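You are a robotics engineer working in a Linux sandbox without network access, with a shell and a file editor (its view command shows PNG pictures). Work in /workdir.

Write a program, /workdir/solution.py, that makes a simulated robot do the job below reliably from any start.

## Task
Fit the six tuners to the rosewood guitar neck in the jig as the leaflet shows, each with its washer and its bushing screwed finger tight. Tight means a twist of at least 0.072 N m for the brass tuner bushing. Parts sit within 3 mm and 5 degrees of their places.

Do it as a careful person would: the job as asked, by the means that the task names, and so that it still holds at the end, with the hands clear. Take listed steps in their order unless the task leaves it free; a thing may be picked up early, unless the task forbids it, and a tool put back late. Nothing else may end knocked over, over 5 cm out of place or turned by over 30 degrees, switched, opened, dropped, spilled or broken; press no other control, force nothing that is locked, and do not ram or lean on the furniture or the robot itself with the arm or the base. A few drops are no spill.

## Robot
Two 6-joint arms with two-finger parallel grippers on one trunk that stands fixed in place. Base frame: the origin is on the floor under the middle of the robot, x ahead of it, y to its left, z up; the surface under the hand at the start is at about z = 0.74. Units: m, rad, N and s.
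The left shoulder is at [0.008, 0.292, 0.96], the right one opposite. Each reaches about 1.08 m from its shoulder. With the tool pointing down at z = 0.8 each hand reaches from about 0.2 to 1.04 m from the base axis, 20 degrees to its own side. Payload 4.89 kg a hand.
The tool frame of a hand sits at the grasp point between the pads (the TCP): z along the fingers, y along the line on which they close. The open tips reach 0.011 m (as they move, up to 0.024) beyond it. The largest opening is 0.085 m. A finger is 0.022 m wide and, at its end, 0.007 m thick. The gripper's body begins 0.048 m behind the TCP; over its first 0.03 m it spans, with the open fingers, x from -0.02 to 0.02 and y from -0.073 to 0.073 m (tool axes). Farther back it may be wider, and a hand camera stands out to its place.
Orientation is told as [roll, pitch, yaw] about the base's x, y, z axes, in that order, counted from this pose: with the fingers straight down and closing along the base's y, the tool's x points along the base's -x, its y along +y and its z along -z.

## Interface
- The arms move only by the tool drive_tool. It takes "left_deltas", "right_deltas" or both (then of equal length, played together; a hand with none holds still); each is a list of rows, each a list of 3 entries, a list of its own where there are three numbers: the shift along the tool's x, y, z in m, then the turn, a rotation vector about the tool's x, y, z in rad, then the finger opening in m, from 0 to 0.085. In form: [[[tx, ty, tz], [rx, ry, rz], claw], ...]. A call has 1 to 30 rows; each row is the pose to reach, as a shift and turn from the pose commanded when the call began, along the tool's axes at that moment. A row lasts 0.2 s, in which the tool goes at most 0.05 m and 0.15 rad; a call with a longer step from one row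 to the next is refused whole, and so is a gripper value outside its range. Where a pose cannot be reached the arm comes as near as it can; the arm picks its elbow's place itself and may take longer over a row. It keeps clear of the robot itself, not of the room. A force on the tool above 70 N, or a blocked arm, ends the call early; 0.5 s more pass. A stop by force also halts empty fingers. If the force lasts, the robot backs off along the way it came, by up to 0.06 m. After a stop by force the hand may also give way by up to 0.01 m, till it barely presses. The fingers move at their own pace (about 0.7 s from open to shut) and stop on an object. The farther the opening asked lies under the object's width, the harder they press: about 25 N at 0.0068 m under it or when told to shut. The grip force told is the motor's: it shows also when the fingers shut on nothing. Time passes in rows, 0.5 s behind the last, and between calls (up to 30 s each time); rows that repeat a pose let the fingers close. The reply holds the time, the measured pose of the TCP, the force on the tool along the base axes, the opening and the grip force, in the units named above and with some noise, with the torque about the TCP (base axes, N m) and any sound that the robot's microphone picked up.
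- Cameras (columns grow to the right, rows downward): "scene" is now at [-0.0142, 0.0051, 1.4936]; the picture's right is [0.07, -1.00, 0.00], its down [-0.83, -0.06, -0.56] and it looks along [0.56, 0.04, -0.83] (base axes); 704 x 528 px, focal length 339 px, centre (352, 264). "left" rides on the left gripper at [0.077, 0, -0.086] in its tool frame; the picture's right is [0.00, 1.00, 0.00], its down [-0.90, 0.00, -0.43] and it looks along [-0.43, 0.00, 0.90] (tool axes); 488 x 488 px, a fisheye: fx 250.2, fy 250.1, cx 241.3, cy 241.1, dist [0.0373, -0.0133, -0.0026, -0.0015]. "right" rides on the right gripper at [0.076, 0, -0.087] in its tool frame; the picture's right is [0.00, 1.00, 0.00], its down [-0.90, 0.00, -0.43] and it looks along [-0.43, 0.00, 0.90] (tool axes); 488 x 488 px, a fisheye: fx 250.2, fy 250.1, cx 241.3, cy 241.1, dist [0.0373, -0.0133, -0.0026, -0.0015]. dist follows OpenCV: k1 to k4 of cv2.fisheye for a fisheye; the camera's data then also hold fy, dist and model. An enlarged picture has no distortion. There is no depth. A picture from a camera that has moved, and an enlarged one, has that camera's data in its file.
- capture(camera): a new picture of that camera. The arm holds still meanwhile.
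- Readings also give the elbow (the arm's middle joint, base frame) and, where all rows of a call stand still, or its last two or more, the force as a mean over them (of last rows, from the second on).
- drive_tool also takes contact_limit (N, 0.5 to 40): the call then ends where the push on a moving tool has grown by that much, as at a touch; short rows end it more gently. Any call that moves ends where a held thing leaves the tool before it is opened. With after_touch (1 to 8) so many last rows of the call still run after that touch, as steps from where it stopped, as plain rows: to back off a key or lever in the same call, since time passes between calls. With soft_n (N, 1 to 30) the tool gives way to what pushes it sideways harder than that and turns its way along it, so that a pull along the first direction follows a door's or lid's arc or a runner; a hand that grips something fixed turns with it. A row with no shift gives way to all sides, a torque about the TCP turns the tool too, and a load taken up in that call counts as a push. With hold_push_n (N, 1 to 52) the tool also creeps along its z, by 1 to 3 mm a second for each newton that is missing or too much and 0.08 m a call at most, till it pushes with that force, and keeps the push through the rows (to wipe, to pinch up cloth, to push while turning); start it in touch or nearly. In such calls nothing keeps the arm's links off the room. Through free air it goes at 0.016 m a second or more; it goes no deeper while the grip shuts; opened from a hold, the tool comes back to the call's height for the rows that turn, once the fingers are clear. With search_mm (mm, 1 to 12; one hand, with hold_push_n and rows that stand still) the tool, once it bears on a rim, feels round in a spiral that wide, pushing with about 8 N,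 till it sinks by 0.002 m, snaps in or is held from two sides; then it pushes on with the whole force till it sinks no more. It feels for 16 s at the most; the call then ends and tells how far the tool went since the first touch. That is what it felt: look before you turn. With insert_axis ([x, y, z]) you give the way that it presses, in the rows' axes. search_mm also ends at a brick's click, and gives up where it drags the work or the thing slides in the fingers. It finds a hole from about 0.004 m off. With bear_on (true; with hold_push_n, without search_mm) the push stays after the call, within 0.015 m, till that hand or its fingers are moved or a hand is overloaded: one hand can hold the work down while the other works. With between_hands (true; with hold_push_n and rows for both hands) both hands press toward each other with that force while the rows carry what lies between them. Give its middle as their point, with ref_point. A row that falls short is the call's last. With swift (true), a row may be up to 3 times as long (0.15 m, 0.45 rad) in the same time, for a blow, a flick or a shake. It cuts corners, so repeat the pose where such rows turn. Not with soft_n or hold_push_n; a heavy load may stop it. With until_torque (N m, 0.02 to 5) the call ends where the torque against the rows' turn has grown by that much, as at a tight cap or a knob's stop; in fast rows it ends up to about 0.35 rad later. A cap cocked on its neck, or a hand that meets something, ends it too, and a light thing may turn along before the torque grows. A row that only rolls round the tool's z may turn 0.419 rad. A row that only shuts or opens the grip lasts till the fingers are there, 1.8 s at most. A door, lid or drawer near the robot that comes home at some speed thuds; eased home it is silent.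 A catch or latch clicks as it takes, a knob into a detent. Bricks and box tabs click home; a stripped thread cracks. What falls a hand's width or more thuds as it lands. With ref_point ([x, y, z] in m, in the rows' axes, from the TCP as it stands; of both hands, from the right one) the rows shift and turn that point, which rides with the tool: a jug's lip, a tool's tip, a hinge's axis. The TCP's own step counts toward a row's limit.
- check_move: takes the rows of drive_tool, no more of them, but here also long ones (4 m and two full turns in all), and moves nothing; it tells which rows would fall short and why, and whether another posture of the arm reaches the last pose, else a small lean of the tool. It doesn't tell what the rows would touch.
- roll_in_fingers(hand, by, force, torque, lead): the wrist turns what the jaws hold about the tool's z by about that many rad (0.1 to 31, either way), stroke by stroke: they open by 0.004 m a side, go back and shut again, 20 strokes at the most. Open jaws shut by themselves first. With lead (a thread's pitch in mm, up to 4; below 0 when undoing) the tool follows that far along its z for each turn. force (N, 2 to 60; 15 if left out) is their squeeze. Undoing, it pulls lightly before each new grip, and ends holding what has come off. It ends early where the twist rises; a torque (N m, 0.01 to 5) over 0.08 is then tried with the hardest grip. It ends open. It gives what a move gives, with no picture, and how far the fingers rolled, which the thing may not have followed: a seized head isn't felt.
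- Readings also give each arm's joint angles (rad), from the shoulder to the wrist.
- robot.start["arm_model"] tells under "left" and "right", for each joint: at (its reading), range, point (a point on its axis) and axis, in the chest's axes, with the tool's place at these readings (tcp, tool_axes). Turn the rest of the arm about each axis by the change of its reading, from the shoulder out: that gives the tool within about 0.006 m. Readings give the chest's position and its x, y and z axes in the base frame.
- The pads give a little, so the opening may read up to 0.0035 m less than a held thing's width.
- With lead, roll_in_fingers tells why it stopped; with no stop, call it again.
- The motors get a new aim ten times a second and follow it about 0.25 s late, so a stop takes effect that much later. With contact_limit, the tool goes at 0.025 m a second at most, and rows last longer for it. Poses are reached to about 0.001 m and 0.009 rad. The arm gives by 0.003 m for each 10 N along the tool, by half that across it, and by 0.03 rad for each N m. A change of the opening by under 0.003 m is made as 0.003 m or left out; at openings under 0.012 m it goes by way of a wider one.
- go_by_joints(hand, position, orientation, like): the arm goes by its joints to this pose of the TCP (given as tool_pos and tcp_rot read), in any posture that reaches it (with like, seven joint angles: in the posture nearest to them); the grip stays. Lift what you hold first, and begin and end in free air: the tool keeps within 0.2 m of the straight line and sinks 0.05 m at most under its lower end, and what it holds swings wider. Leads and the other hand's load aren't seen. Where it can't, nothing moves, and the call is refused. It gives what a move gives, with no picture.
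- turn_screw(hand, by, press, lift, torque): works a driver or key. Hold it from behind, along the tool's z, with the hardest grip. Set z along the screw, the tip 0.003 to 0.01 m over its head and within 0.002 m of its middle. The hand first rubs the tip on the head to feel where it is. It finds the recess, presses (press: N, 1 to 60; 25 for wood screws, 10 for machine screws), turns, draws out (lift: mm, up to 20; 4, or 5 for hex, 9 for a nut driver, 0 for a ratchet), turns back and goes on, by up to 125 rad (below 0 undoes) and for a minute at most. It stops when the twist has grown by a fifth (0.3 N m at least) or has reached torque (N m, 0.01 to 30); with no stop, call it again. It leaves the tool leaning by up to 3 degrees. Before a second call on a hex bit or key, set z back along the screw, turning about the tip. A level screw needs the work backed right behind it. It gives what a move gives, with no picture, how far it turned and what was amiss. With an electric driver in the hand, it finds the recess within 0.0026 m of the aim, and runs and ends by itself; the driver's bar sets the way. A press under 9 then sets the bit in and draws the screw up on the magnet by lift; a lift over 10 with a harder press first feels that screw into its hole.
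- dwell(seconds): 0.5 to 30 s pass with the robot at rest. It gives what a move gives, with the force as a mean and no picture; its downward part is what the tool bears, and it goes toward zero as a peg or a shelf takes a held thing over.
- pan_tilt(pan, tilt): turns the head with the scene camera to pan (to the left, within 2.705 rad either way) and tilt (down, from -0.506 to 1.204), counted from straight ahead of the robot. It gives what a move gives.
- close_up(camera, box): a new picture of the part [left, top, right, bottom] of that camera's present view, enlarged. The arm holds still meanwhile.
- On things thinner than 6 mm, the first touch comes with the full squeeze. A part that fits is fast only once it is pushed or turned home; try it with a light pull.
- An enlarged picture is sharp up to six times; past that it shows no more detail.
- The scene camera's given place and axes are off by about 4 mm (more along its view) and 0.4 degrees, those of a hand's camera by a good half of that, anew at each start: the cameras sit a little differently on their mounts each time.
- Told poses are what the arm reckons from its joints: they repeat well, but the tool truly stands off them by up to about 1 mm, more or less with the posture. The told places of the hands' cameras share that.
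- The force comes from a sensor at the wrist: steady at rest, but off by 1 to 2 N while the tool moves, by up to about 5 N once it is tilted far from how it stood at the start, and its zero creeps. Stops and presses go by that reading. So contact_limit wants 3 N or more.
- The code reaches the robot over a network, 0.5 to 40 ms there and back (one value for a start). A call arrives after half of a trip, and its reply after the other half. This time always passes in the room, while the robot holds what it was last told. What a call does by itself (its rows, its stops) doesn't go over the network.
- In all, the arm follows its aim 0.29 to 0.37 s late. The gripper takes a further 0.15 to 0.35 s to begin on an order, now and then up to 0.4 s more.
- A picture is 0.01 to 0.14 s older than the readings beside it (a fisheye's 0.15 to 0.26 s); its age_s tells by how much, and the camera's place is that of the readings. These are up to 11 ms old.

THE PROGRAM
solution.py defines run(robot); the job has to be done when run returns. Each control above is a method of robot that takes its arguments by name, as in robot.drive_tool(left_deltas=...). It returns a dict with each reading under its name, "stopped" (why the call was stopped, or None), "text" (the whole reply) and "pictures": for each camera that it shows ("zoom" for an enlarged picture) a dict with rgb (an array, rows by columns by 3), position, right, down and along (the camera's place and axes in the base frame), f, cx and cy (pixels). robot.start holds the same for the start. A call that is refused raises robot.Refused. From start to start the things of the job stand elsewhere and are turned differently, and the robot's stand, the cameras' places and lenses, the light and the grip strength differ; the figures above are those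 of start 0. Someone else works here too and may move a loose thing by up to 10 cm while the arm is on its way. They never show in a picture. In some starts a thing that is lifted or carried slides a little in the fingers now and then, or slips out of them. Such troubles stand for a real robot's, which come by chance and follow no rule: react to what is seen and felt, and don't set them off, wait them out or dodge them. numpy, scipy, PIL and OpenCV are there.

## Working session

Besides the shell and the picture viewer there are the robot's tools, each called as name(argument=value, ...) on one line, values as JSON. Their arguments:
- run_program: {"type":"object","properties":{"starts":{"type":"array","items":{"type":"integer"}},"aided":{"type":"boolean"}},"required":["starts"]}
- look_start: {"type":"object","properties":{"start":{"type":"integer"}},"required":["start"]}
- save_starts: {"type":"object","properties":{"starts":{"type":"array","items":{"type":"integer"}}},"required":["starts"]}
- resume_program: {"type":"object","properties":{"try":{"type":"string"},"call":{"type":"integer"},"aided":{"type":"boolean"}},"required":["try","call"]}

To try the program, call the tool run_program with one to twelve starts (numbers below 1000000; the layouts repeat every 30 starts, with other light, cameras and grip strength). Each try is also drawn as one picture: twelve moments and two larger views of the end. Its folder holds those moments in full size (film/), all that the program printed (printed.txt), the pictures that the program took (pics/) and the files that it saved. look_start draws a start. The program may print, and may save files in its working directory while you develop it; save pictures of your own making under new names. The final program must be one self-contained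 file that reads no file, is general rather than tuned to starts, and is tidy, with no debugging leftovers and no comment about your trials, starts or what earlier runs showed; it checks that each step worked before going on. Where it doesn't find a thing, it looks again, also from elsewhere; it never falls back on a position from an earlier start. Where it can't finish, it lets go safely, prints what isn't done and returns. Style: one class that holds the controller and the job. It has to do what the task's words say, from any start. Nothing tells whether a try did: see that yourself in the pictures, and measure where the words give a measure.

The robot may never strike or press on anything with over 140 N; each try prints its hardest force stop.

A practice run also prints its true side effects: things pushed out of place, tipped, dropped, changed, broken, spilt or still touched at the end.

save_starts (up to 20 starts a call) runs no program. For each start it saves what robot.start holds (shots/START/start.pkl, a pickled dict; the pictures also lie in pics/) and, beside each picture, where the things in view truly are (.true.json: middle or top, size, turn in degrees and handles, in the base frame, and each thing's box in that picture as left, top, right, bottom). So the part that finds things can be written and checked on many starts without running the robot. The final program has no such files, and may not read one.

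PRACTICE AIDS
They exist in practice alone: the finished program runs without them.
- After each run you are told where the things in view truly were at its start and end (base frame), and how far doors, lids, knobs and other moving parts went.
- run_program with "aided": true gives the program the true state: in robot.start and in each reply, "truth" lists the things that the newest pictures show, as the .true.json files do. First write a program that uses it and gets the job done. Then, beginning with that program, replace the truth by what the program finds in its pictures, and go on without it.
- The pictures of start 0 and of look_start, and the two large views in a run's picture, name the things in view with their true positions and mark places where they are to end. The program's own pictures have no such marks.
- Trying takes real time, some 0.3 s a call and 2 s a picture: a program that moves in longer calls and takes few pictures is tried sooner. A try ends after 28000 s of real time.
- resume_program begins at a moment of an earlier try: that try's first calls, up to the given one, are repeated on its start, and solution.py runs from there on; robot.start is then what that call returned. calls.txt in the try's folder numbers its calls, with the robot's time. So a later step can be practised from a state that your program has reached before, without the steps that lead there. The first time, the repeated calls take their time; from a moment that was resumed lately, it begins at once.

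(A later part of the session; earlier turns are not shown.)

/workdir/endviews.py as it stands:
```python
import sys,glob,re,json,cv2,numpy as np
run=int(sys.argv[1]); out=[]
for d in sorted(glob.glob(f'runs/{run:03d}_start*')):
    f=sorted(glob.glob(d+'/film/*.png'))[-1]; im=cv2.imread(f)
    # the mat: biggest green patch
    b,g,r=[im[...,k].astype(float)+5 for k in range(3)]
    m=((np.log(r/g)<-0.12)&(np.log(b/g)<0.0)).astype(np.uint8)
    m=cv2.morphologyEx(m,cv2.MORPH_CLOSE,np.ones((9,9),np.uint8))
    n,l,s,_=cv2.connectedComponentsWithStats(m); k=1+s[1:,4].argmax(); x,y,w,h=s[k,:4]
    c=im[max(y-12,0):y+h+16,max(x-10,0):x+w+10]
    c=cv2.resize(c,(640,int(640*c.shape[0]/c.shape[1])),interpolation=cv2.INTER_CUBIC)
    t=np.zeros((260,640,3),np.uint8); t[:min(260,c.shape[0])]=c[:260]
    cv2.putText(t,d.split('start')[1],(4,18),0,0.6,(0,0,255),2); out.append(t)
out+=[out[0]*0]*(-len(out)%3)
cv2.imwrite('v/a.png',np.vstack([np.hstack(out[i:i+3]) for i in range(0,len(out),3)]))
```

View /workdir/v/a.png

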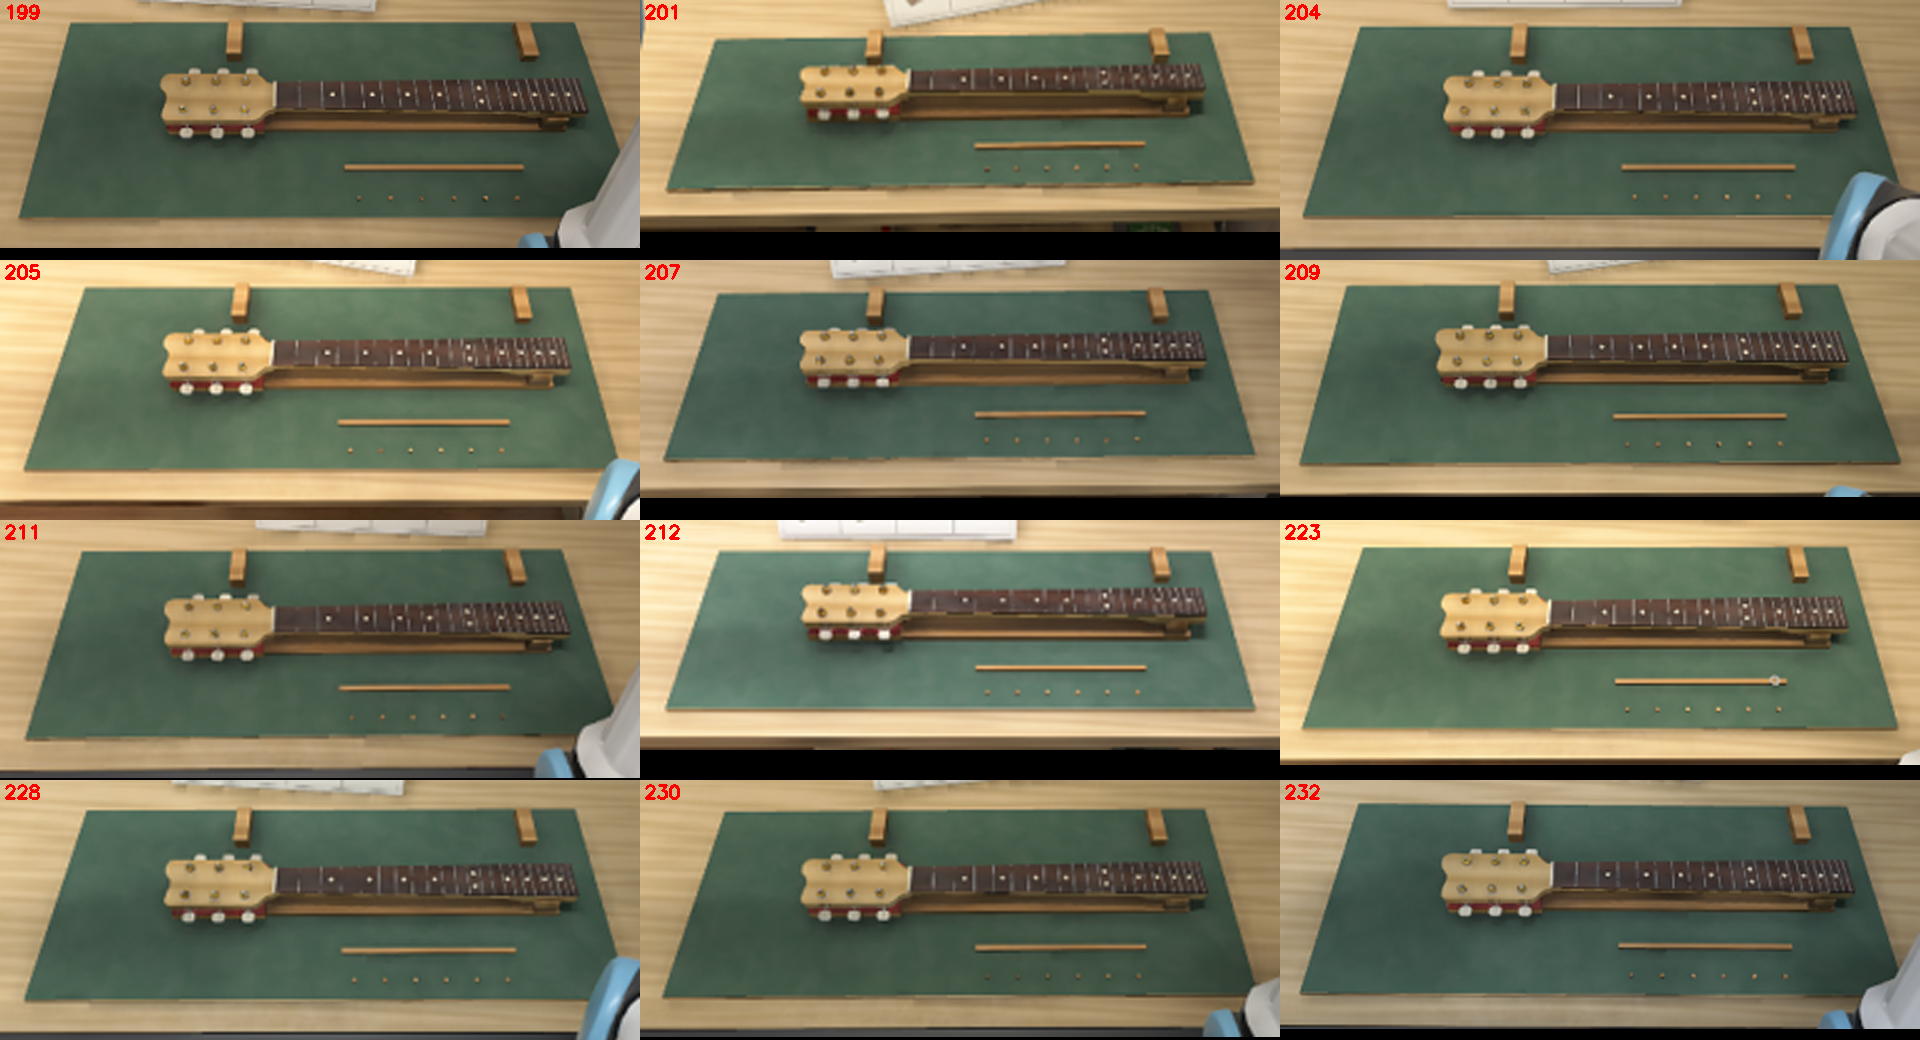

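run_program(starts=[253,259,265,264,240,247], aided=false)

```text
start 253: the program ran to its end; ended at 2427 s after 1560 calls; force stops 0; side effects: none; picture: runs/041_start253/film.png
truly, at the start (base frame, m): rosewood guitar neck middle [0.564, -0.021, 0.783], turned -90.0 degrees; bass side tuner middle [0.301, 0.366, 0.768], turned -81.0 degrees; tuner washer middle [0.344, 0.0, 0.758], turned -90.0 degrees; bass side tuner middle [0.568, 0.327, 0.768], turned -17.0 degrees; tuner washer middle [0.344, -0.044, 0.758], turned -90.0 degrees; bass side tuner middle [0.31, 0.437, 0.768], turned 83.0 degrees; tuner washer middle [0.344, -0.088, 0.758], turned -90.0 degrees; treble side tuner middle [0.554, 0.448, 0.768], turned -20.0 degrees; tuner washer middle [0.344, -0.132, 0.758], turned -90.0 degrees; treble side tuner middle [0.395, 0.386, 0.768], turned -106.0 degrees; tuner washer middle [0.344, -0.176, 0.758], turned -90.0 degrees; treble side tuner middle [0.301, 0.304, 0.768], turned 81.0 degrees; tuner washer middle [0.344, -0.22, 0.758], turned -90.0 degrees; brass tuner bushing middle [0.262, -0.074, 0.746], turned -93.0 degrees; brass tuner bushing middle [0.281, -0.02, 0.755], turned -82.0 degrees; brass tuner bushing middle [0.303, 0.101, 0.755], turned 112.0 degrees
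truly, at the end (base frame, m): rosewood guitar neck middle [0.437, -0.021, 0.792], turned -90.0 degrees; bass side tuner middle [0.4, 0.158, 0.792], turned -92.0 degrees; tuner washer middle [0.413, 0.249, 0.799], turned -28.0 degrees; bass side tuner middle [0.401, 0.246, 0.792], turned -93.0 degrees; tuner washer middle [0.413, 0.161, 0.799], turned -28.0 degrees; bass side tuner middle [0.401, 0.202, 0.792], turned -93.0 degrees; tuner washer middle [0.413, 0.205, 0.799], turned -31.0 degrees; treble side tuner middle [0.473, 0.157, 0.792], turned -93.0 degrees; tuner washer middle [0.461, 0.205, 0.799], turned -32.0 degrees; treble side tuner middle [0.474, 0.245, 0.792], turned -92.0 degrees; tuner washer middle [0.461, 0.249, 0.799], turned -24.0 degrees; treble side tuner middle [0.474, 0.201, 0.792], turned -93.0 degrees; tuner washer middle [0.461, 0.161, 0.799], turned -33.0 degrees; brass tuner bushing middle [0.413, 0.249, 0.798], turned 43.0 degrees; brass tuner bushing middle [0.413, 0.161, 0.798], turned -57.0 degrees; brass tuner bushing middle [0.461, 0.205, 0.798], turned -48.0 degrees
Setback with tuner 3: the bass tuner has moved.
All six tuners are fitted with washer and bushing; the least twist is 0.15 N m.

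start 259: the program ran to its end; ended at 2435 s after 1575 calls; force stops 0; side effects: none; picture: runs/041_start259/film.png
truly, at the start (base frame, m): rosewood guitar neck middle [0.514, -0.121, 0.783], turned -90.0 degrees; bass side tuner middle [0.272, 0.35, 0.768], turned 101.0 degrees; tuner washer middle [0.294, -0.1, 0.758], turned -90.0 degrees; bass side tuner middle [0.293, 0.283, 0.768], turned 26.0 degrees; tuner washer middle [0.294, -0.144, 0.758], turned -90.0 degrees; bass side tuner middle [0.387, 0.226, 0.768], turned -7.0 degrees; tuner washer middle [0.294, -0.188, 0.758], turned -90.0 degrees; treble side tuner middle [0.446, 0.278, 0.768], turned -85.0 degrees; tuner washer middle [0.294, -0.232, 0.758], turned -90.0 degrees; treble side tuner middle [0.375, 0.292, 0.768], turned -21.0 degrees; tuner washer middle [0.294, -0.276, 0.758], turned -90.0 degrees; treble side tuner middle [0.545, 0.217, 0.768], turned 87.0 degrees; tuner washer middle [0.294, -0.32, 0.758], turned -90.0 degrees; brass tuner bushing middle [0.262, -0.214, 0.755], turned 128.0 degrees; brass tuner bushing middle [0.258, -0.063, 0.755], turned 65.0 degrees; brass tuner bushing middle [0.221, -0.064, 0.755], turned 160.0 degrees
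truly, at the end (base frame, m): rosewood guitar neck middle [0.388, -0.121, 0.792], turned -90.0 degrees; bass side tuner middle [0.35, 0.146, 0.792], turned -93.0 degrees; tuner washer middle [0.411, 0.149, 0.799], turned -35.0 degrees; bass side tuner middle [0.35, 0.102, 0.792], turned -93.0 degrees; tuner washer middle [0.363, 0.061, 0.799], turned -58.0 degrees; bass side tuner middle [0.35, 0.058, 0.792], turned -93.0 degrees; tuner washer middle [0.411, 0.061, 0.799], turned -46.0 degrees; treble side tuner middle [0.423, 0.146, 0.792], turned -91.0 degrees; tuner washer middle [0.411, 0.105, 0.799], turned -47.0 degrees; treble side tuner middle [0.423, 0.057, 0.792], turned -93.0 degrees; tuner washer middle [0.363, 0.149, 0.799], turned -42.0 degrees; treble side tuner middle [0.423, 0.101, 0.792], turned -93.0 degrees; tuner washer middle [0.363, 0.105, 0.799], turned -48.0 degrees; brass tuner bushing middle [0.363, 0.105, 0.798], turned 50.0 degrees; brass tuner bushing middle [0.363, 0.149, 0.798], turned 50.0 degrees; brass tuner bushing middle [0.411, 0.149, 0.798], turned 47.0 degrees
Setback with tuner 5: the treble tuner has moved.
Setback with bushing 4: the fingers do not hold the part.
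All six tuners are fitted with washer and bushing; the least twist is 0.15 N m.

start 265: the program ran to its end; ended at 2331 s after 1432 calls; force stops 0; side effects: none; picture: runs/041_start265/film.png
truly, at the start (base frame, m): rosewood guitar neck middle [0.564, -0.021, 0.783], turned -90.0 degrees; bass side tuner middle [0.551, 0.319, 0.768], turned -81.0 degrees; tuner washer middle [0.344, 0.0, 0.758], turned -90.0 degrees; bass side tuner middle [0.344, 0.396, 0.768], turned 11.0 degrees; tuner washer middle [0.344, -0.044, 0.758], turned -90.0 degrees; bass side tuner middle [0.396, 0.346, 0.768], turned -89.0 degrees; tuner washer middle [0.344, -0.088, 0.758], turned -90.0 degrees; treble side tuner middle [0.469, 0.338, 0.768], turned -112.0 degrees; tuner washer middle [0.344, -0.132, 0.758], turned -90.0 degrees; treble side tuner middle [0.297, 0.34, 0.768], turned 115.0 degrees; tuner washer middle [0.344, -0.176, 0.758], turned -90.0 degrees; treble side tuner middle [0.551, 0.442, 0.768], turned -105.0 degrees; tuner washer middle [0.344, -0.22, 0.758], turned -90.0 degrees; brass tuner bushing middle [0.302, 0.025, 0.755], turned 69.0 degrees; brass tuner bushing middle [0.254, 0.093, 0.746], turned -118.0 degrees; brass tuner bushing middle [0.31, 0.057, 0.755], turned 129.0 degrees
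truly, at the end (base frame, m): rosewood guitar neck middle [0.438, -0.021, 0.792], turned -90.0 degrees; bass side tuner middle [0.401, 0.246, 0.792], turned -93.0 degrees; tuner washer middle [0.461, 0.161, 0.799], turned -47.0 degrees; bass side tuner middle [0.401, 0.202, 0.792], turned -92.0 degrees; tuner washer middle [0.413, 0.205, 0.799], turned -27.0 degrees; bass side tuner middle [0.401, 0.158, 0.792], turned -93.0 degrees; tuner washer middle [0.413, 0.161, 0.799], turned -40.0 degrees; treble side tuner middle [0.474, 0.157, 0.792], turned -93.0 degrees; tuner washer middle [0.413, 0.249, 0.799], turned -28.0 degrees; treble side tuner middle [0.474, 0.245, 0.792], turned -91.0 degrees; tuner washer middle [0.461, 0.205, 0.799], turned -30.0 degrees; treble side tuner middle [0.474, 0.201, 0.792], turned -93.0 degrees; tuner washer middle [0.461, 0.249, 0.799], turned -26.0 degrees; brass tuner bushing middle [0.413, 0.205, 0.798], turned 55.0 degrees; brass tuner bushing middle [0.461, 0.249, 0.798], turned -16.0 degrees; brass tuner bushing middle [0.413, 0.249, 0.798], turned 45.0 degrees
Setback with bushing 4: the left arm was stopped (stopped in row 15 (left hand): the held thing left the tool; the commanded pose is now the measured one).
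All six tuners are fitted with washer and bushing; the least twist is 0.15 N m.

start 264: the program ran to its end; ended at 2497 s after 1533 calls; force stops 0; side effects: none; picture: runs/041_start264/film.png
truly, at the start (base frame, m): rosewood guitar neck middle [0.514, -0.071, 0.783], turned -90.0 degrees; bass side tuner middle [0.521, 0.374, 0.768], turned 33.0 degrees; tuner washer middle [0.294, -0.05, 0.758], turned -90.0 degrees; bass side tuner middle [0.371, 0.295, 0.768], turned 2.0 degrees; tuner washer middle [0.294, -0.094, 0.758], turned -90.0 degrees; bass side tuner middle [0.247, 0.359, 0.768], turned -114.0 degrees; tuner washer middle [0.294, -0.138, 0.758], turned -90.0 degrees; treble side tuner middle [0.469, 0.397, 0.768], turned 4.0 degrees; tuner washer middle [0.294, -0.182, 0.758], turned -90.0 degrees; treble side tuner middle [0.437, 0.321, 0.768], turned 147.0 degrees; tuner washer middle [0.294, -0.226, 0.758], turned -90.0 degrees; treble side tuner middle [0.242, 0.307, 0.768], turned 68.0 degrees; tuner washer middle [0.294, -0.27, 0.758], turned -90.0 degrees; brass tuner bushing middle [0.233, -0.088, 0.755], turned 31.0 degrees; brass tuner bushing middle [0.265, 0.038, 0.755], turned -99.0 degrees; brass tuner bushing middle [0.249, -0.138, 0.756], turned -90.0 degrees
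truly, at the end (base frame, m): rosewood guitar neck middle [0.387, -0.071, 0.792], turned -90.0 degrees; bass side tuner middle [0.35, 0.196, 0.792], turned -92.0 degrees; tuner washer middle [0.411, 0.199, 0.799], turned -30.0 degrees; bass side tuner middle [0.351, 0.108, 0.792], turned -93.0 degrees; tuner washer middle [0.411, 0.155, 0.799], turned -35.0 degrees; bass side tuner middle [0.351, 0.152, 0.792], turned -93.0 degrees; tuner washer middle [0.411, 0.111, 0.799], turned -50.0 degrees; treble side tuner middle [0.423, 0.151, 0.792], turned -93.0 degrees; tuner washer middle [0.363, 0.199, 0.799], turned -41.0 degrees; treble side tuner middle [0.423, 0.107, 0.792], turned -93.0 degrees; tuner washer middle [0.363, 0.155, 0.799], turned -51.0 degrees; treble side tuner middle [0.423, 0.195, 0.792], turned -93.0 degrees; tuner washer middle [0.363, 0.111, 0.799], turned -52.0 degrees; brass tuner bushing middle [0.363, 0.155, 0.798], turned 109.0 degrees; brass tuner bushing middle [0.363, 0.199, 0.798], turned -59.0 degrees; brass tuner bushing middle [0.411, 0.199, 0.798], turned 69.0 degrees
All six tuners are fitted with washer and bushing; the least twist is 0.16 N m.

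start 240: the program ran to its end; ended at 2214 s after 1349 calls; force stops 0; side effects: none; picture: runs/041_start240/film.png
truly, at the start (base frame, m): rosewood guitar neck middle [0.614, -0.071, 0.783], turned -90.0 degrees; bass side tuner middle [0.599, 0.339, 0.768], turned -39.0 degrees; tuner washer middle [0.394, -0.05, 0.758], turned -90.0 degrees; bass side tuner middle [0.4, 0.372, 0.768], turned -179.0 degrees; tuner washer middle [0.394, -0.094, 0.758], turned -90.0 degrees; bass side tuner middle [0.408, 0.252, 0.768], turned 21.0 degrees; tuner washer middle [0.394, -0.138, 0.758], turned -90.0 degrees; treble side tuner middle [0.346, 0.239, 0.768], turned -103.0 degrees; tuner washer middle [0.394, -0.182, 0.758], turned -90.0 degrees; treble side tuner middle [0.346, 0.345, 0.768], turned 105.0 degrees; tuner washer middle [0.394, -0.226, 0.758], turned -90.0 degrees; treble side tuner middle [0.347, 0.396, 0.768], turned -92.0 degrees; tuner washer middle [0.394, -0.27, 0.758], turned -90.0 degrees; brass tuner bushing middle [0.394, 0.18, 0.755], turned 171.0 degrees; brass tuner bushing middle [0.421, -0.08, 0.755], turned 1.0 degrees; brass tuner bushing middle [0.372, 0.068, 0.755], turned -153.0 degrees
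truly, at the end (base frame, m): rosewood guitar neck middle [0.488, -0.071, 0.792], turned -90.0 degrees; bass side tuner middle [0.45, 0.196, 0.792], turned -93.0 degrees; tuner washer middle [0.463, 0.199, 0.799], turned -29.0 degrees; bass side tuner middle [0.45, 0.152, 0.792], turned -93.0 degrees; tuner washer middle [0.463, 0.155, 0.799], turned -31.0 degrees; bass side tuner middle [0.45, 0.108, 0.792], turned -93.0 degrees; tuner washer middle [0.463, 0.111, 0.799], turned -47.0 degrees; treble side tuner middle [0.523, 0.151, 0.792], turned -93.0 degrees; tuner washer middle [0.511, 0.155, 0.799], turned -35.0 degrees; treble side tuner middle [0.523, 0.107, 0.792], turned -93.0 degrees; tuner washer middle [0.511, 0.199, 0.799], turned -32.0 degrees; treble side tuner middle [0.523, 0.195, 0.792], turned -93.0 degrees; tuner washer middle [0.511, 0.111, 0.799], turned -30.0 degrees; brass tuner bushing middle [0.511, 0.111, 0.798], turned -63.0 degrees; brass tuner bushing middle [0.463, 0.155, 0.798], turned 43.0 degrees; brass tuner bushing middle [0.463, 0.199, 0.798], turned 43.0 degrees
All six tuners are fitted with washer and bushing; the least twist is 0.15 N m.

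start 247: the program ran to its end; ended at 2333 s after 1366 calls; force stops 0; side effects: none; picture: runs/041_start247/film.png
truly, at the start (base frame, m): rosewood guitar neck middle [0.614, -0.021, 0.783], turned -90.0 degrees; bass side tuner middle [0.363, 0.391, 0.768], turned -161.0 degrees; tuner washer middle [0.394, 0.0, 0.758], turned -90.0 degrees; bass side tuner middle [0.351, 0.304, 0.768], turned -40.0 degrees; tuner washer middle [0.394, -0.044, 0.758], turned -90.0 degrees; bass side tuner middle [0.485, 0.376, 0.768], turned 9.0 degrees; tuner washer middle [0.394, -0.088, 0.758], turned -90.0 degrees; treble side tuner middle [0.434, 0.347, 0.768], turned 45.0 degrees; tuner washer middle [0.394, -0.132, 0.758], turned -90.0 degrees; treble side tuner middle [0.6, 0.327, 0.768], turned -33.0 degrees; tuner washer middle [0.394, -0.176, 0.758], turned -90.0 degrees; treble side tuner middle [0.445, 0.439, 0.768], turned 50.0 degrees; tuner washer middle [0.394, -0.22, 0.758], turned -90.0 degrees; brass tuner bushing middle [0.335, 0.168, 0.755], turned 107.0 degrees; brass tuner bushing middle [0.387, 0.226, 0.755], turned -16.0 degrees; brass tuner bushing middle [0.336, 0.05, 0.755], turned 119.0 degrees
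truly, at the end (base frame, m): rosewood guitar neck middle [0.487, -0.021, 0.792], turned -90.0 degrees; bass side tuner middle [0.45, 0.158, 0.792], turned -93.0 degrees; tuner washer middle [0.463, 0.249, 0.799], turned -25.0 degrees; bass side tuner middle [0.45, 0.202, 0.792], turned -93.0 degrees; tuner washer middle [0.463, 0.161, 0.799], turned -35.0 degrees; bass side tuner middle [0.45, 0.246, 0.792], turned -92.0 degrees; tuner washer middle [0.463, 0.205, 0.799], turned -38.0 degrees; treble side tuner middle [0.523, 0.157, 0.792], turned -93.0 degrees; tuner washer middle [0.511, 0.249, 0.799], turned -17.0 degrees; treble side tuner middle [0.523, 0.245, 0.792], turned -93.0 degrees; tuner washer middle [0.511, 0.205, 0.799], turned -30.0 degrees; treble side tuner middle [0.523, 0.201, 0.792], turned -93.0 degrees; tuner washer middle [0.511, 0.161, 0.799], turned -33.0 degrees; brass tuner bushing middle [0.463, 0.205, 0.798], turned 138.0 degrees; brass tuner bushing middle [0.511, 0.161, 0.798], turned -66.0 degrees; brass tuner bushing middle [0.463, 0.249, 0.798], turned 53.0 degrees
All six tuners are fitted with washer and bushing; the least twist is 0.15 N m.
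```

```bash
cd /workdir && cp solution.py final_d.py && python3 endviews.py 41
```

```text
(no output)
```

View /workdir/v/a.png

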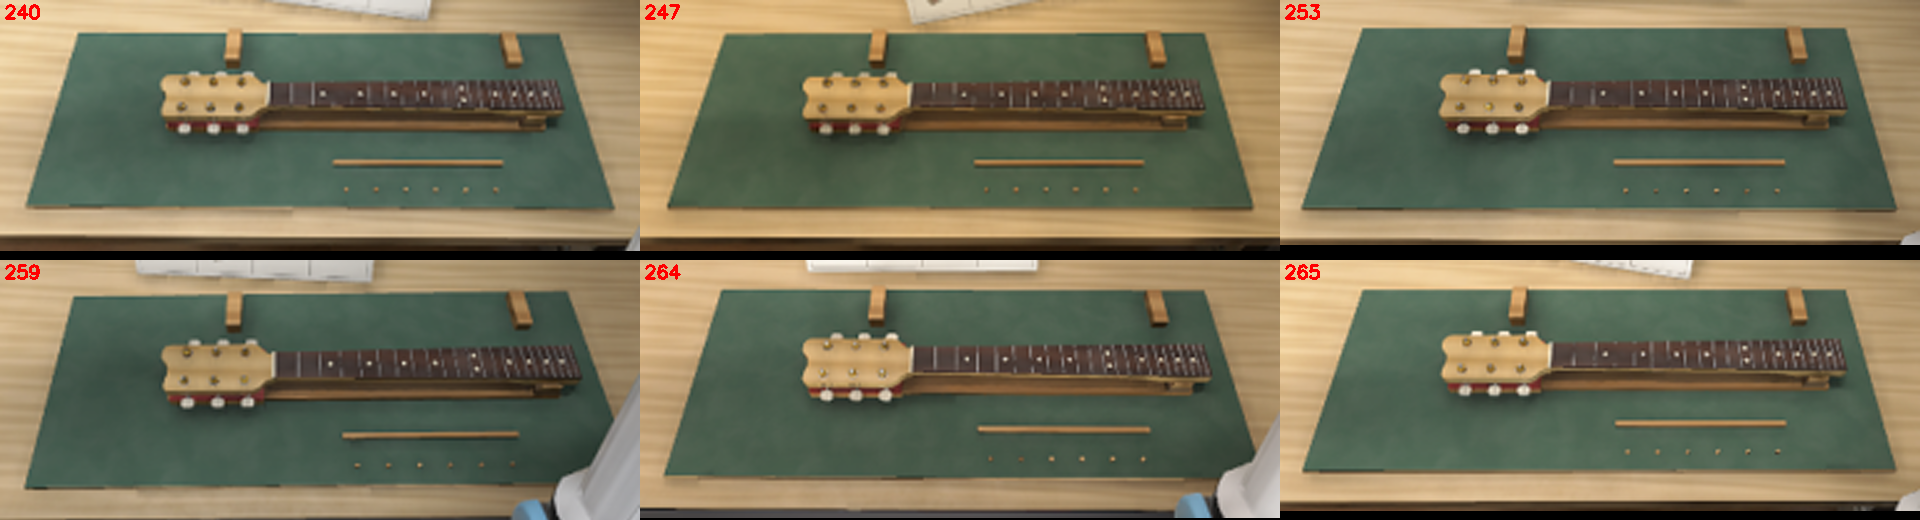

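run_program(starts=[241,243,250,255,262,268], aided=false)

```text
start 241: the program ran to its end; ended at 2720 s after 1801 calls; force stops 0; side effects: none; picture: runs/042_start241/film.png
truly, at the start (base frame, m): rosewood guitar neck middle [0.514, -0.071, 0.783], turned -90.0 degrees; bass side tuner middle [0.418, 0.326, 0.768], turned 113.0 degrees; tuner washer middle [0.294, -0.05, 0.758], turned -90.0 degrees; bass side tuner middle [0.357, 0.279, 0.768], turned 32.0 degrees; tuner washer middle [0.294, -0.094, 0.758], turned -90.0 degrees; bass side tuner middle [0.281, 0.263, 0.768], turned -88.0 degrees; tuner washer middle [0.294, -0.138, 0.758], turned -90.0 degrees; treble side tuner middle [0.233, 0.393, 0.768], turned 92.0 degrees; tuner washer middle [0.294, -0.182, 0.758], turned -90.0 degrees; treble side tuner middle [0.252, 0.343, 0.768], turned 70.0 degrees; tuner washer middle [0.294, -0.226, 0.758], turned -90.0 degrees; treble side tuner middle [0.493, 0.374, 0.768], turned -178.0 degrees; tuner washer middle [0.294, -0.27, 0.758], turned -90.0 degrees; brass tuner bushing middle [0.251, 0.123, 0.755], turned -130.0 degrees; brass tuner bushing middle [0.274, 0.16, 0.755], turned -83.0 degrees; brass tuner bushing middle [0.258, 0.084, 0.755], turned -80.0 degrees
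truly, at the end (base frame, m): rosewood guitar neck middle [0.387, -0.071, 0.792], turned -90.0 degrees; bass side tuner middle [0.35, 0.196, 0.792], turned -92.0 degrees; tuner washer middle [0.411, 0.199, 0.799], turned -46.0 degrees; bass side tuner middle [0.35, 0.108, 0.792], turned -93.0 degrees; tuner washer middle [0.411, 0.155, 0.799], turned -39.0 degrees; bass side tuner middle [0.351, 0.152, 0.792], turned -93.0 degrees; tuner washer middle [0.363, 0.155, 0.799], turned -44.0 degrees; treble side tuner middle [0.423, 0.151, 0.792], turned -93.0 degrees; tuner washer middle [0.411, 0.111, 0.799], turned -43.0 degrees; treble side tuner middle [0.423, 0.107, 0.792], turned -93.0 degrees; tuner washer middle [0.363, 0.199, 0.799], turned -33.0 degrees; treble side tuner middle [0.424, 0.195, 0.792], turned -93.0 degrees; tuner washer middle [0.363, 0.111, 0.799], turned -54.0 degrees; brass tuner bushing middle [0.363, 0.155, 0.798], turned 54.0 degrees; brass tuner bushing middle [0.363, 0.111, 0.798], turned -84.0 degrees; brass tuner bushing middle [0.363, 0.199, 0.798], turned -56.0 degrees
Setback with tuner 2: the left arm was stopped (stopped in row 9 (left hand): the held thing left the tool; the commanded pose is now the measured one).
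Setback with bushing 6: no loose bushing is to be seen.
Setback with bushing 6: the left arm was stopped (stopped in row 5 (left hand): the held thing left the tool; the commanded pose is now the measured one).
All six tuners are fitted with washer and bushing; the least twist is 0.15 N m.

start 243: the program ran to its end; ended at 2382 s after 1367 calls; force stops 0; side effects: none; picture: runs/042_start243/film.png
truly, at the start (base frame, m): rosewood guitar neck middle [0.564, -0.021, 0.783], turned -90.0 degrees; bass side tuner middle [0.352, 0.414, 0.768], turned -166.0 degrees; tuner washer middle [0.344, 0.0, 0.758], turned -90.0 degrees; bass side tuner middle [0.576, 0.327, 0.768], turned 110.0 degrees; tuner washer middle [0.344, -0.044, 0.758], turned -90.0 degrees; bass side tuner middle [0.285, 0.373, 0.768], turned -25.0 degrees; tuner washer middle [0.344, -0.088, 0.758], turned -90.0 degrees; treble side tuner middle [0.497, 0.389, 0.768], turned -140.0 degrees; tuner washer middle [0.344, -0.132, 0.758], turned -90.0 degrees; treble side tuner middle [0.343, 0.309, 0.768], turned 140.0 degrees; tuner washer middle [0.344, -0.176, 0.758], turned -90.0 degrees; treble side tuner middle [0.412, 0.341, 0.768], turned -164.0 degrees; tuner washer middle [0.344, -0.22, 0.758], turned -90.0 degrees; brass tuner bushing middle [0.281, -0.092, 0.755], turned 125.0 degrees; brass tuner bushing middle [0.292, 0.196, 0.755], turned 119.0 degrees; brass tuner bushing middle [0.297, 0.073, 0.755], turned 42.0 degrees
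truly, at the end (base frame, m): rosewood guitar neck middle [0.437, -0.021, 0.792], turned -90.0 degrees; bass side tuner middle [0.4, 0.158, 0.792], turned -93.0 degrees; tuner washer middle [0.461, 0.249, 0.799], turned -34.0 degrees; bass side tuner middle [0.4, 0.246, 0.792], turned -93.0 degrees; tuner washer middle [0.413, 0.249, 0.799], turned -27.0 degrees; bass side tuner middle [0.4, 0.202, 0.792], turned -93.0 degrees; tuner washer middle [0.413, 0.161, 0.799], turned -40.0 degrees; treble side tuner middle [0.473, 0.157, 0.792], turned -92.0 degrees; tuner washer middle [0.461, 0.161, 0.799], turned -34.0 degrees; treble side tuner middle [0.473, 0.245, 0.792], turned -93.0 degrees; tuner washer middle [0.461, 0.205, 0.799], turned -29.0 degrees; treble side tuner middle [0.473, 0.201, 0.792], turned -93.0 degrees; tuner washer middle [0.413, 0.205, 0.799], turned -34.0 degrees; brass tuner bushing middle [0.413, 0.205, 0.798], turned 37.0 degrees; brass tuner bushing middle [0.461, 0.161, 0.798], turned 49.0 degrees; brass tuner bushing middle [0.413, 0.249, 0.798], turned 130.0 degrees
All six tuners are fitted with washer and bushing; the least twist is 0.15 N m.

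start 250: the program ran to its end; ended at 2443 s after 1546 calls; force stops 0; side effects: none; picture: runs/042_start250/film.png
truly, at the start (base frame, m): rosewood guitar neck middle [0.564, -0.071, 0.783], turned -90.0 degrees; bass side tuner middle [0.304, 0.248, 0.768], turned 69.0 degrees; tuner washer middle [0.344, -0.05, 0.758], turned -90.0 degrees; bass side tuner middle [0.309, 0.376, 0.768], turned 63.0 degrees; tuner washer middle [0.344, -0.094, 0.758], turned -90.0 degrees; bass side tuner middle [0.566, 0.338, 0.768], turned 141.0 degrees; tuner washer middle [0.344, -0.138, 0.758], turned -90.0 degrees; treble side tuner middle [0.488, 0.282, 0.768], turned 90.0 degrees; tuner washer middle [0.344, -0.182, 0.758], turned -90.0 degrees; treble side tuner middle [0.303, 0.307, 0.768], turned 130.0 degrees; tuner washer middle [0.344, -0.226, 0.758], turned -90.0 degrees; treble side tuner middle [0.39, 0.395, 0.768], turned 117.0 degrees; tuner washer middle [0.344, -0.27, 0.758], turned -90.0 degrees; brass tuner bushing middle [0.369, 0.209, 0.755], turned 141.0 degrees; brass tuner bushing middle [0.315, -0.165, 0.755], turned 176.0 degrees; brass tuner bushing middle [0.305, -0.004, 0.755], turned -92.0 degrees
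truly, at the end (base frame, m): rosewood guitar neck middle [0.437, -0.071, 0.792], turned -90.0 degrees; bass side tuner middle [0.401, 0.152, 0.792], turned -93.0 degrees; tuner washer middle [0.461, 0.199, 0.799], turned -25.0 degrees; bass side tuner middle [0.401, 0.108, 0.792], turned -93.0 degrees; tuner washer middle [0.413, 0.199, 0.799], turned -45.0 degrees; bass side tuner middle [0.401, 0.196, 0.792], turned -93.0 degrees; tuner washer middle [0.413, 0.111, 0.799], turned -50.0 degrees; treble side tuner middle [0.474, 0.107, 0.792], turned -93.0 degrees; tuner washer middle [0.461, 0.155, 0.799], turned -34.0 degrees; treble side tuner middle [0.474, 0.151, 0.792], turned -93.0 degrees; tuner washer middle [0.461, 0.111, 0.799], turned -28.0 degrees; treble side tuner middle [0.473, 0.195, 0.792], turned -92.0 degrees; tuner washer middle [0.413, 0.155, 0.799], turned -46.0 degrees; brass tuner bushing middle [0.413, 0.199, 0.798], turned 123.0 degrees; brass tuner bushing middle [0.413, 0.111, 0.798], turned 50.0 degrees; brass tuner bushing middle [0.461, 0.111, 0.798], turned -60.0 degrees
Setback with tuner 3: the bass tuner has moved.
All six tuners are fitted with washer and bushing; the least twist is 0.15 N m.

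start 255: the program ran to its end; ended at 2337 s after 1393 calls; force stops 0; side effects: none; picture: runs/042_start255/film.png
truly, at the start (base frame, m): rosewood guitar neck middle [0.564, -0.071, 0.783], turned -90.0 degrees; bass side tuner middle [0.338, 0.393, 0.768], turned 4.0 degrees; tuner washer middle [0.344, -0.05, 0.758], turned -90.0 degrees; bass side tuner middle [0.4, 0.395, 0.768], turned 47.0 degrees; tuner washer middle [0.344, -0.094, 0.758], turned -90.0 degrees; bass side tuner middle [0.312, 0.347, 0.768], turned 90.0 degrees; tuner washer middle [0.344, -0.138, 0.758], turned -90.0 degrees; treble side tuner middle [0.481, 0.287, 0.768], turned 27.0 degrees; tuner washer middle [0.344, -0.182, 0.758], turned -90.0 degrees; treble side tuner middle [0.402, 0.275, 0.768], turned -78.0 degrees; tuner washer middle [0.344, -0.226, 0.758], turned -90.0 degrees; treble side tuner middle [0.573, 0.303, 0.768], turned -42.0 degrees; tuner washer middle [0.344, -0.27, 0.758], turned -90.0 degrees; brass tuner bushing middle [0.274, 0.022, 0.755], turned -136.0 degrees; brass tuner bushing middle [0.309, 0.026, 0.755], turned 13.0 degrees; brass tuner bushing middle [0.274, -0.116, 0.755], turned 134.0 degrees
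truly, at the end (base frame, m): rosewood guitar neck middle [0.438, -0.071, 0.792], turned -90.0 degrees; bass side tuner middle [0.401, 0.196, 0.792], turned -93.0 degrees; tuner washer middle [0.413, 0.199, 0.799], turned -29.0 degrees; bass side tuner middle [0.401, 0.108, 0.792], turned -92.0 degrees; tuner washer middle [0.413, 0.155, 0.799], turned -37.0 degrees; bass side tuner middle [0.401, 0.152, 0.792], turned -93.0 degrees; tuner washer middle [0.413, 0.111, 0.799], turned -59.0 degrees; treble side tuner middle [0.474, 0.151, 0.792], turned -93.0 degrees; tuner washer middle [0.461, 0.199, 0.799], turned -29.0 degrees; treble side tuner middle [0.473, 0.107, 0.792], turned -93.0 degrees; tuner washer middle [0.461, 0.155, 0.799], turned -33.0 degrees; treble side tuner middle [0.473, 0.195, 0.792], turned -93.0 degrees; tuner washer middle [0.461, 0.111, 0.799], turned -38.0 degrees; brass tuner bushing middle [0.461, 0.111, 0.798], turned 51.0 degrees; brass tuner bushing middle [0.413, 0.199, 0.798], turned 34.0 degrees; brass tuner bushing middle [0.413, 0.155, 0.798], turned 114.0 degrees
All six tuners are fitted with washer and bushing; the least twist is 0.15 N m.

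start 262: the program ran to its end; ended at 2431 s after 1501 calls; force stops 0; side effects: none; picture: runs/042_start262/film.png
truly, at the start (base frame, m): rosewood guitar neck middle [0.514, -0.071, 0.783], turned -90.0 degrees; bass side tuner middle [0.416, 0.292, 0.768], turned -23.0 degrees; tuner washer middle [0.294, -0.05, 0.758], turned -90.0 degrees; bass side tuner middle [0.249, 0.339, 0.768], turned -113.0 degrees; tuner washer middle [0.294, -0.094, 0.758], turned -90.0 degrees; bass side tuner middle [0.479, 0.303, 0.768], turned -107.0 degrees; tuner washer middle [0.294, -0.138, 0.758], turned -90.0 degrees; treble side tuner middle [0.539, 0.29, 0.768], turned 0.0 degrees; tuner washer middle [0.294, -0.182, 0.758], turned -90.0 degrees; treble side tuner middle [0.258, 0.393, 0.768], turned -50.0 degrees; tuner washer middle [0.294, -0.226, 0.758], turned -90.0 degrees; treble side tuner middle [0.395, 0.361, 0.768], turned 12.0 degrees; tuner washer middle [0.294, -0.27, 0.758], turned -90.0 degrees; brass tuner bushing middle [0.257, -0.006, 0.755], turned 79.0 degrees; brass tuner bushing middle [0.278, 0.084, 0.755], turned -9.0 degrees; brass tuner bushing middle [0.235, -0.164, 0.755], turned 68.0 degrees
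truly, at the end (base frame, m): rosewood guitar neck middle [0.388, -0.071, 0.792], turned -90.0 degrees; bass side tuner middle [0.35, 0.152, 0.792], turned -93.0 degrees; tuner washer middle [0.411, 0.199, 0.799], turned -34.0 degrees; bass side tuner middle [0.35, 0.108, 0.792], turned -92.0 degrees; tuner washer middle [0.411, 0.155, 0.799], turned -41.0 degrees; bass side tuner middle [0.351, 0.196, 0.792], turned -92.0 degrees; tuner washer middle [0.363, 0.111, 0.799], turned -52.0 degrees; treble side tuner middle [0.423, 0.107, 0.792], turned -92.0 degrees; tuner washer middle [0.363, 0.199, 0.799], turned -40.0 degrees; treble side tuner middle [0.423, 0.195, 0.792], turned -93.0 degrees; tuner washer middle [0.411, 0.111, 0.799], turned -44.0 degrees; treble side tuner middle [0.423, 0.151, 0.792], turned -93.0 degrees; tuner washer middle [0.363, 0.155, 0.799], turned -49.0 degrees; brass tuner bushing middle [0.411, 0.111, 0.798], turned -66.0 degrees; brass tuner bushing middle [0.411, 0.155, 0.798], turned -76.0 degrees; brass tuner bushing middle [0.363, 0.155, 0.798], turned 45.0 degrees
All six tuners are fitted with washer and bushing; the least twist is 0.15 N m.

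start 268: the program ran to its end; ended at 2450 s after 1554 calls; force stops 0; side effects: none; picture: runs/042_start268/film.png
truly, at the start (base frame, m): rosewood guitar neck middle [0.514, -0.071, 0.783], turned -90.0 degrees; bass side tuner middle [0.449, 0.275, 0.768], turned 34.0 degrees; tuner washer middle [0.294, -0.05, 0.758], turned -90.0 degrees; bass side tuner middle [0.474, 0.384, 0.768], turned -19.0 degrees; tuner washer middle [0.294, -0.094, 0.758], turned -90.0 degrees; bass side tuner middle [0.353, 0.328, 0.768], turned 163.0 degrees; tuner washer middle [0.294, -0.138, 0.758], turned -90.0 degrees; treble side tuner middle [0.256, 0.272, 0.768], turned -85.0 degrees; tuner washer middle [0.294, -0.182, 0.758], turned -90.0 degrees; treble side tuner middle [0.236, 0.337, 0.768], turned -173.0 degrees; tuner washer middle [0.294, -0.226, 0.758], turned -90.0 degrees; treble side tuner middle [0.526, 0.313, 0.768], turned -62.0 degrees; tuner washer middle [0.294, -0.27, 0.758], turned -90.0 degrees; brass tuner bushing middle [0.258, 0.08, 0.755], turned 4.0 degrees; brass tuner bushing middle [0.294, 0.089, 0.755], turned 35.0 degrees; brass tuner bushing middle [0.228, -0.107, 0.755], turned -3.0 degrees
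truly, at the end (base frame, m): rosewood guitar neck middle [0.387, -0.071, 0.792], turned -90.0 degrees; bass side tuner middle [0.35, 0.196, 0.792], turned -93.0 degrees; tuner washer middle [0.411, 0.199, 0.799], turned -33.0 degrees; bass side tuner middle [0.35, 0.152, 0.792], turned -93.0 degrees; tuner washer middle [0.411, 0.155, 0.799], turned -43.0 degrees; bass side tuner middle [0.35, 0.108, 0.792], turned -93.0 degrees; tuner washer middle [0.363, 0.155, 0.799], turned -41.0 degrees; treble side tuner middle [0.423, 0.151, 0.792], turned -92.0 degrees; tuner washer middle [0.411, 0.111, 0.799], turned -51.0 degrees; treble side tuner middle [0.423, 0.195, 0.792], turned -93.0 degrees; tuner washer middle [0.363, 0.199, 0.799], turned -38.0 degrees; treble side tuner middle [0.423, 0.107, 0.792], turned -93.0 degrees; tuner washer middle [0.363, 0.111, 0.799], turned -46.0 degrees; brass tuner bushing middle [0.363, 0.199, 0.798], turned 42.0 degrees; brass tuner bushing middle [0.363, 0.155, 0.798], turned 44.0 degrees; brass tuner bushing middle [0.363, 0.111, 0.798], turned -73.0 degrees
All six tuners are fitted with washer and bushing; the least twist is 0.15 N m.
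```

```bash
cd /workdir && python3 endviews.py 42 && cp v/a.png v/end42.png && python3 - <<'E'
import glob,cv2,numpy as np,os
rows=[]
for d in sorted(glob.glob('runs/04[12]_start*')):
    calls=[l.split() for l in open(d+'/calls.txt')]
    idx=[k for k,c in enumerate(calls) if 'dwell' in ' '.join(c)]
    firsts=[k for k in idx if k-1 not in idx and k+1 in idx and k+2 in idx]
    pics=sorted(int(os.path.basename(p).split('_')[0]) for p in glob.glob(d+'/pics/*_zoom.png'))
    ims=[]
    for k in firsts[-6:]:
        n=int(''.join(ch for ch in calls[k][0] if ch.isdigit()))
        p=max(q for q in pics if q<n)
        im=cv2.resize(cv2.imread(f'{d}/pics/{p:03d}_zoom.png'),(160,160),interpolation=cv2.INTER_AREA); ims.append(im)
    print(d,len(firsts))
    ims+=[np.zeros((160,160,3),np.uint8)]*(6-len(ims))
    r=np.hstack(ims); cv2.putText(r,d.split('start')[1],(4,18),0,0.6,(0,0,255),2); rows.append(r)
cv2.imwrite('v/heads.png',np.hstack([np.vstack(rows[:6]),np.vstack(rows[6:])]))
E
cmp solution.py final_d.py && echo unchanged; python3 lint.py; grep -n "#dev\|open(\|truth\|self.note\|checkpoint" solution.py; grep -c "" solution.py; grep -h "Setback" runs/04[12]_start*/printed.txt | cut -c1-120
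```

```text
runs/041_start240 6
runs/041_start247 6
runs/041_start253 6
runs/041_start259 6
runs/041_start264 6
runs/041_start265 6
runs/042_start241 6
runs/042_start243 6
runs/042_start250 6
runs/042_start255 6
runs/042_start262 6
runs/042_start268 6
unchanged
unused: []
long: []
1422
Setback with tuner 3: the bass tuner has moved.
Setback with tuner 5: the treble tuner has moved.
Setback with bushing 4: the fingers do not hold the part.
Setback with bushing 4: the left arm was stopped (stopped in row 15 (left hand): the held thing left the tool; the comma
Setback with tuner 2: the left arm was stopped (stopped in row 9 (left hand): the held thing left the tool; the commande
Setback with bushing 6: no loose bushing is to be seen.
Setback with bushing 6: the left arm was stopped (stopped in row 5 (left hand): the held thing left the tool; the comman
Setback with tuner 3: the bass tuner has moved.
```

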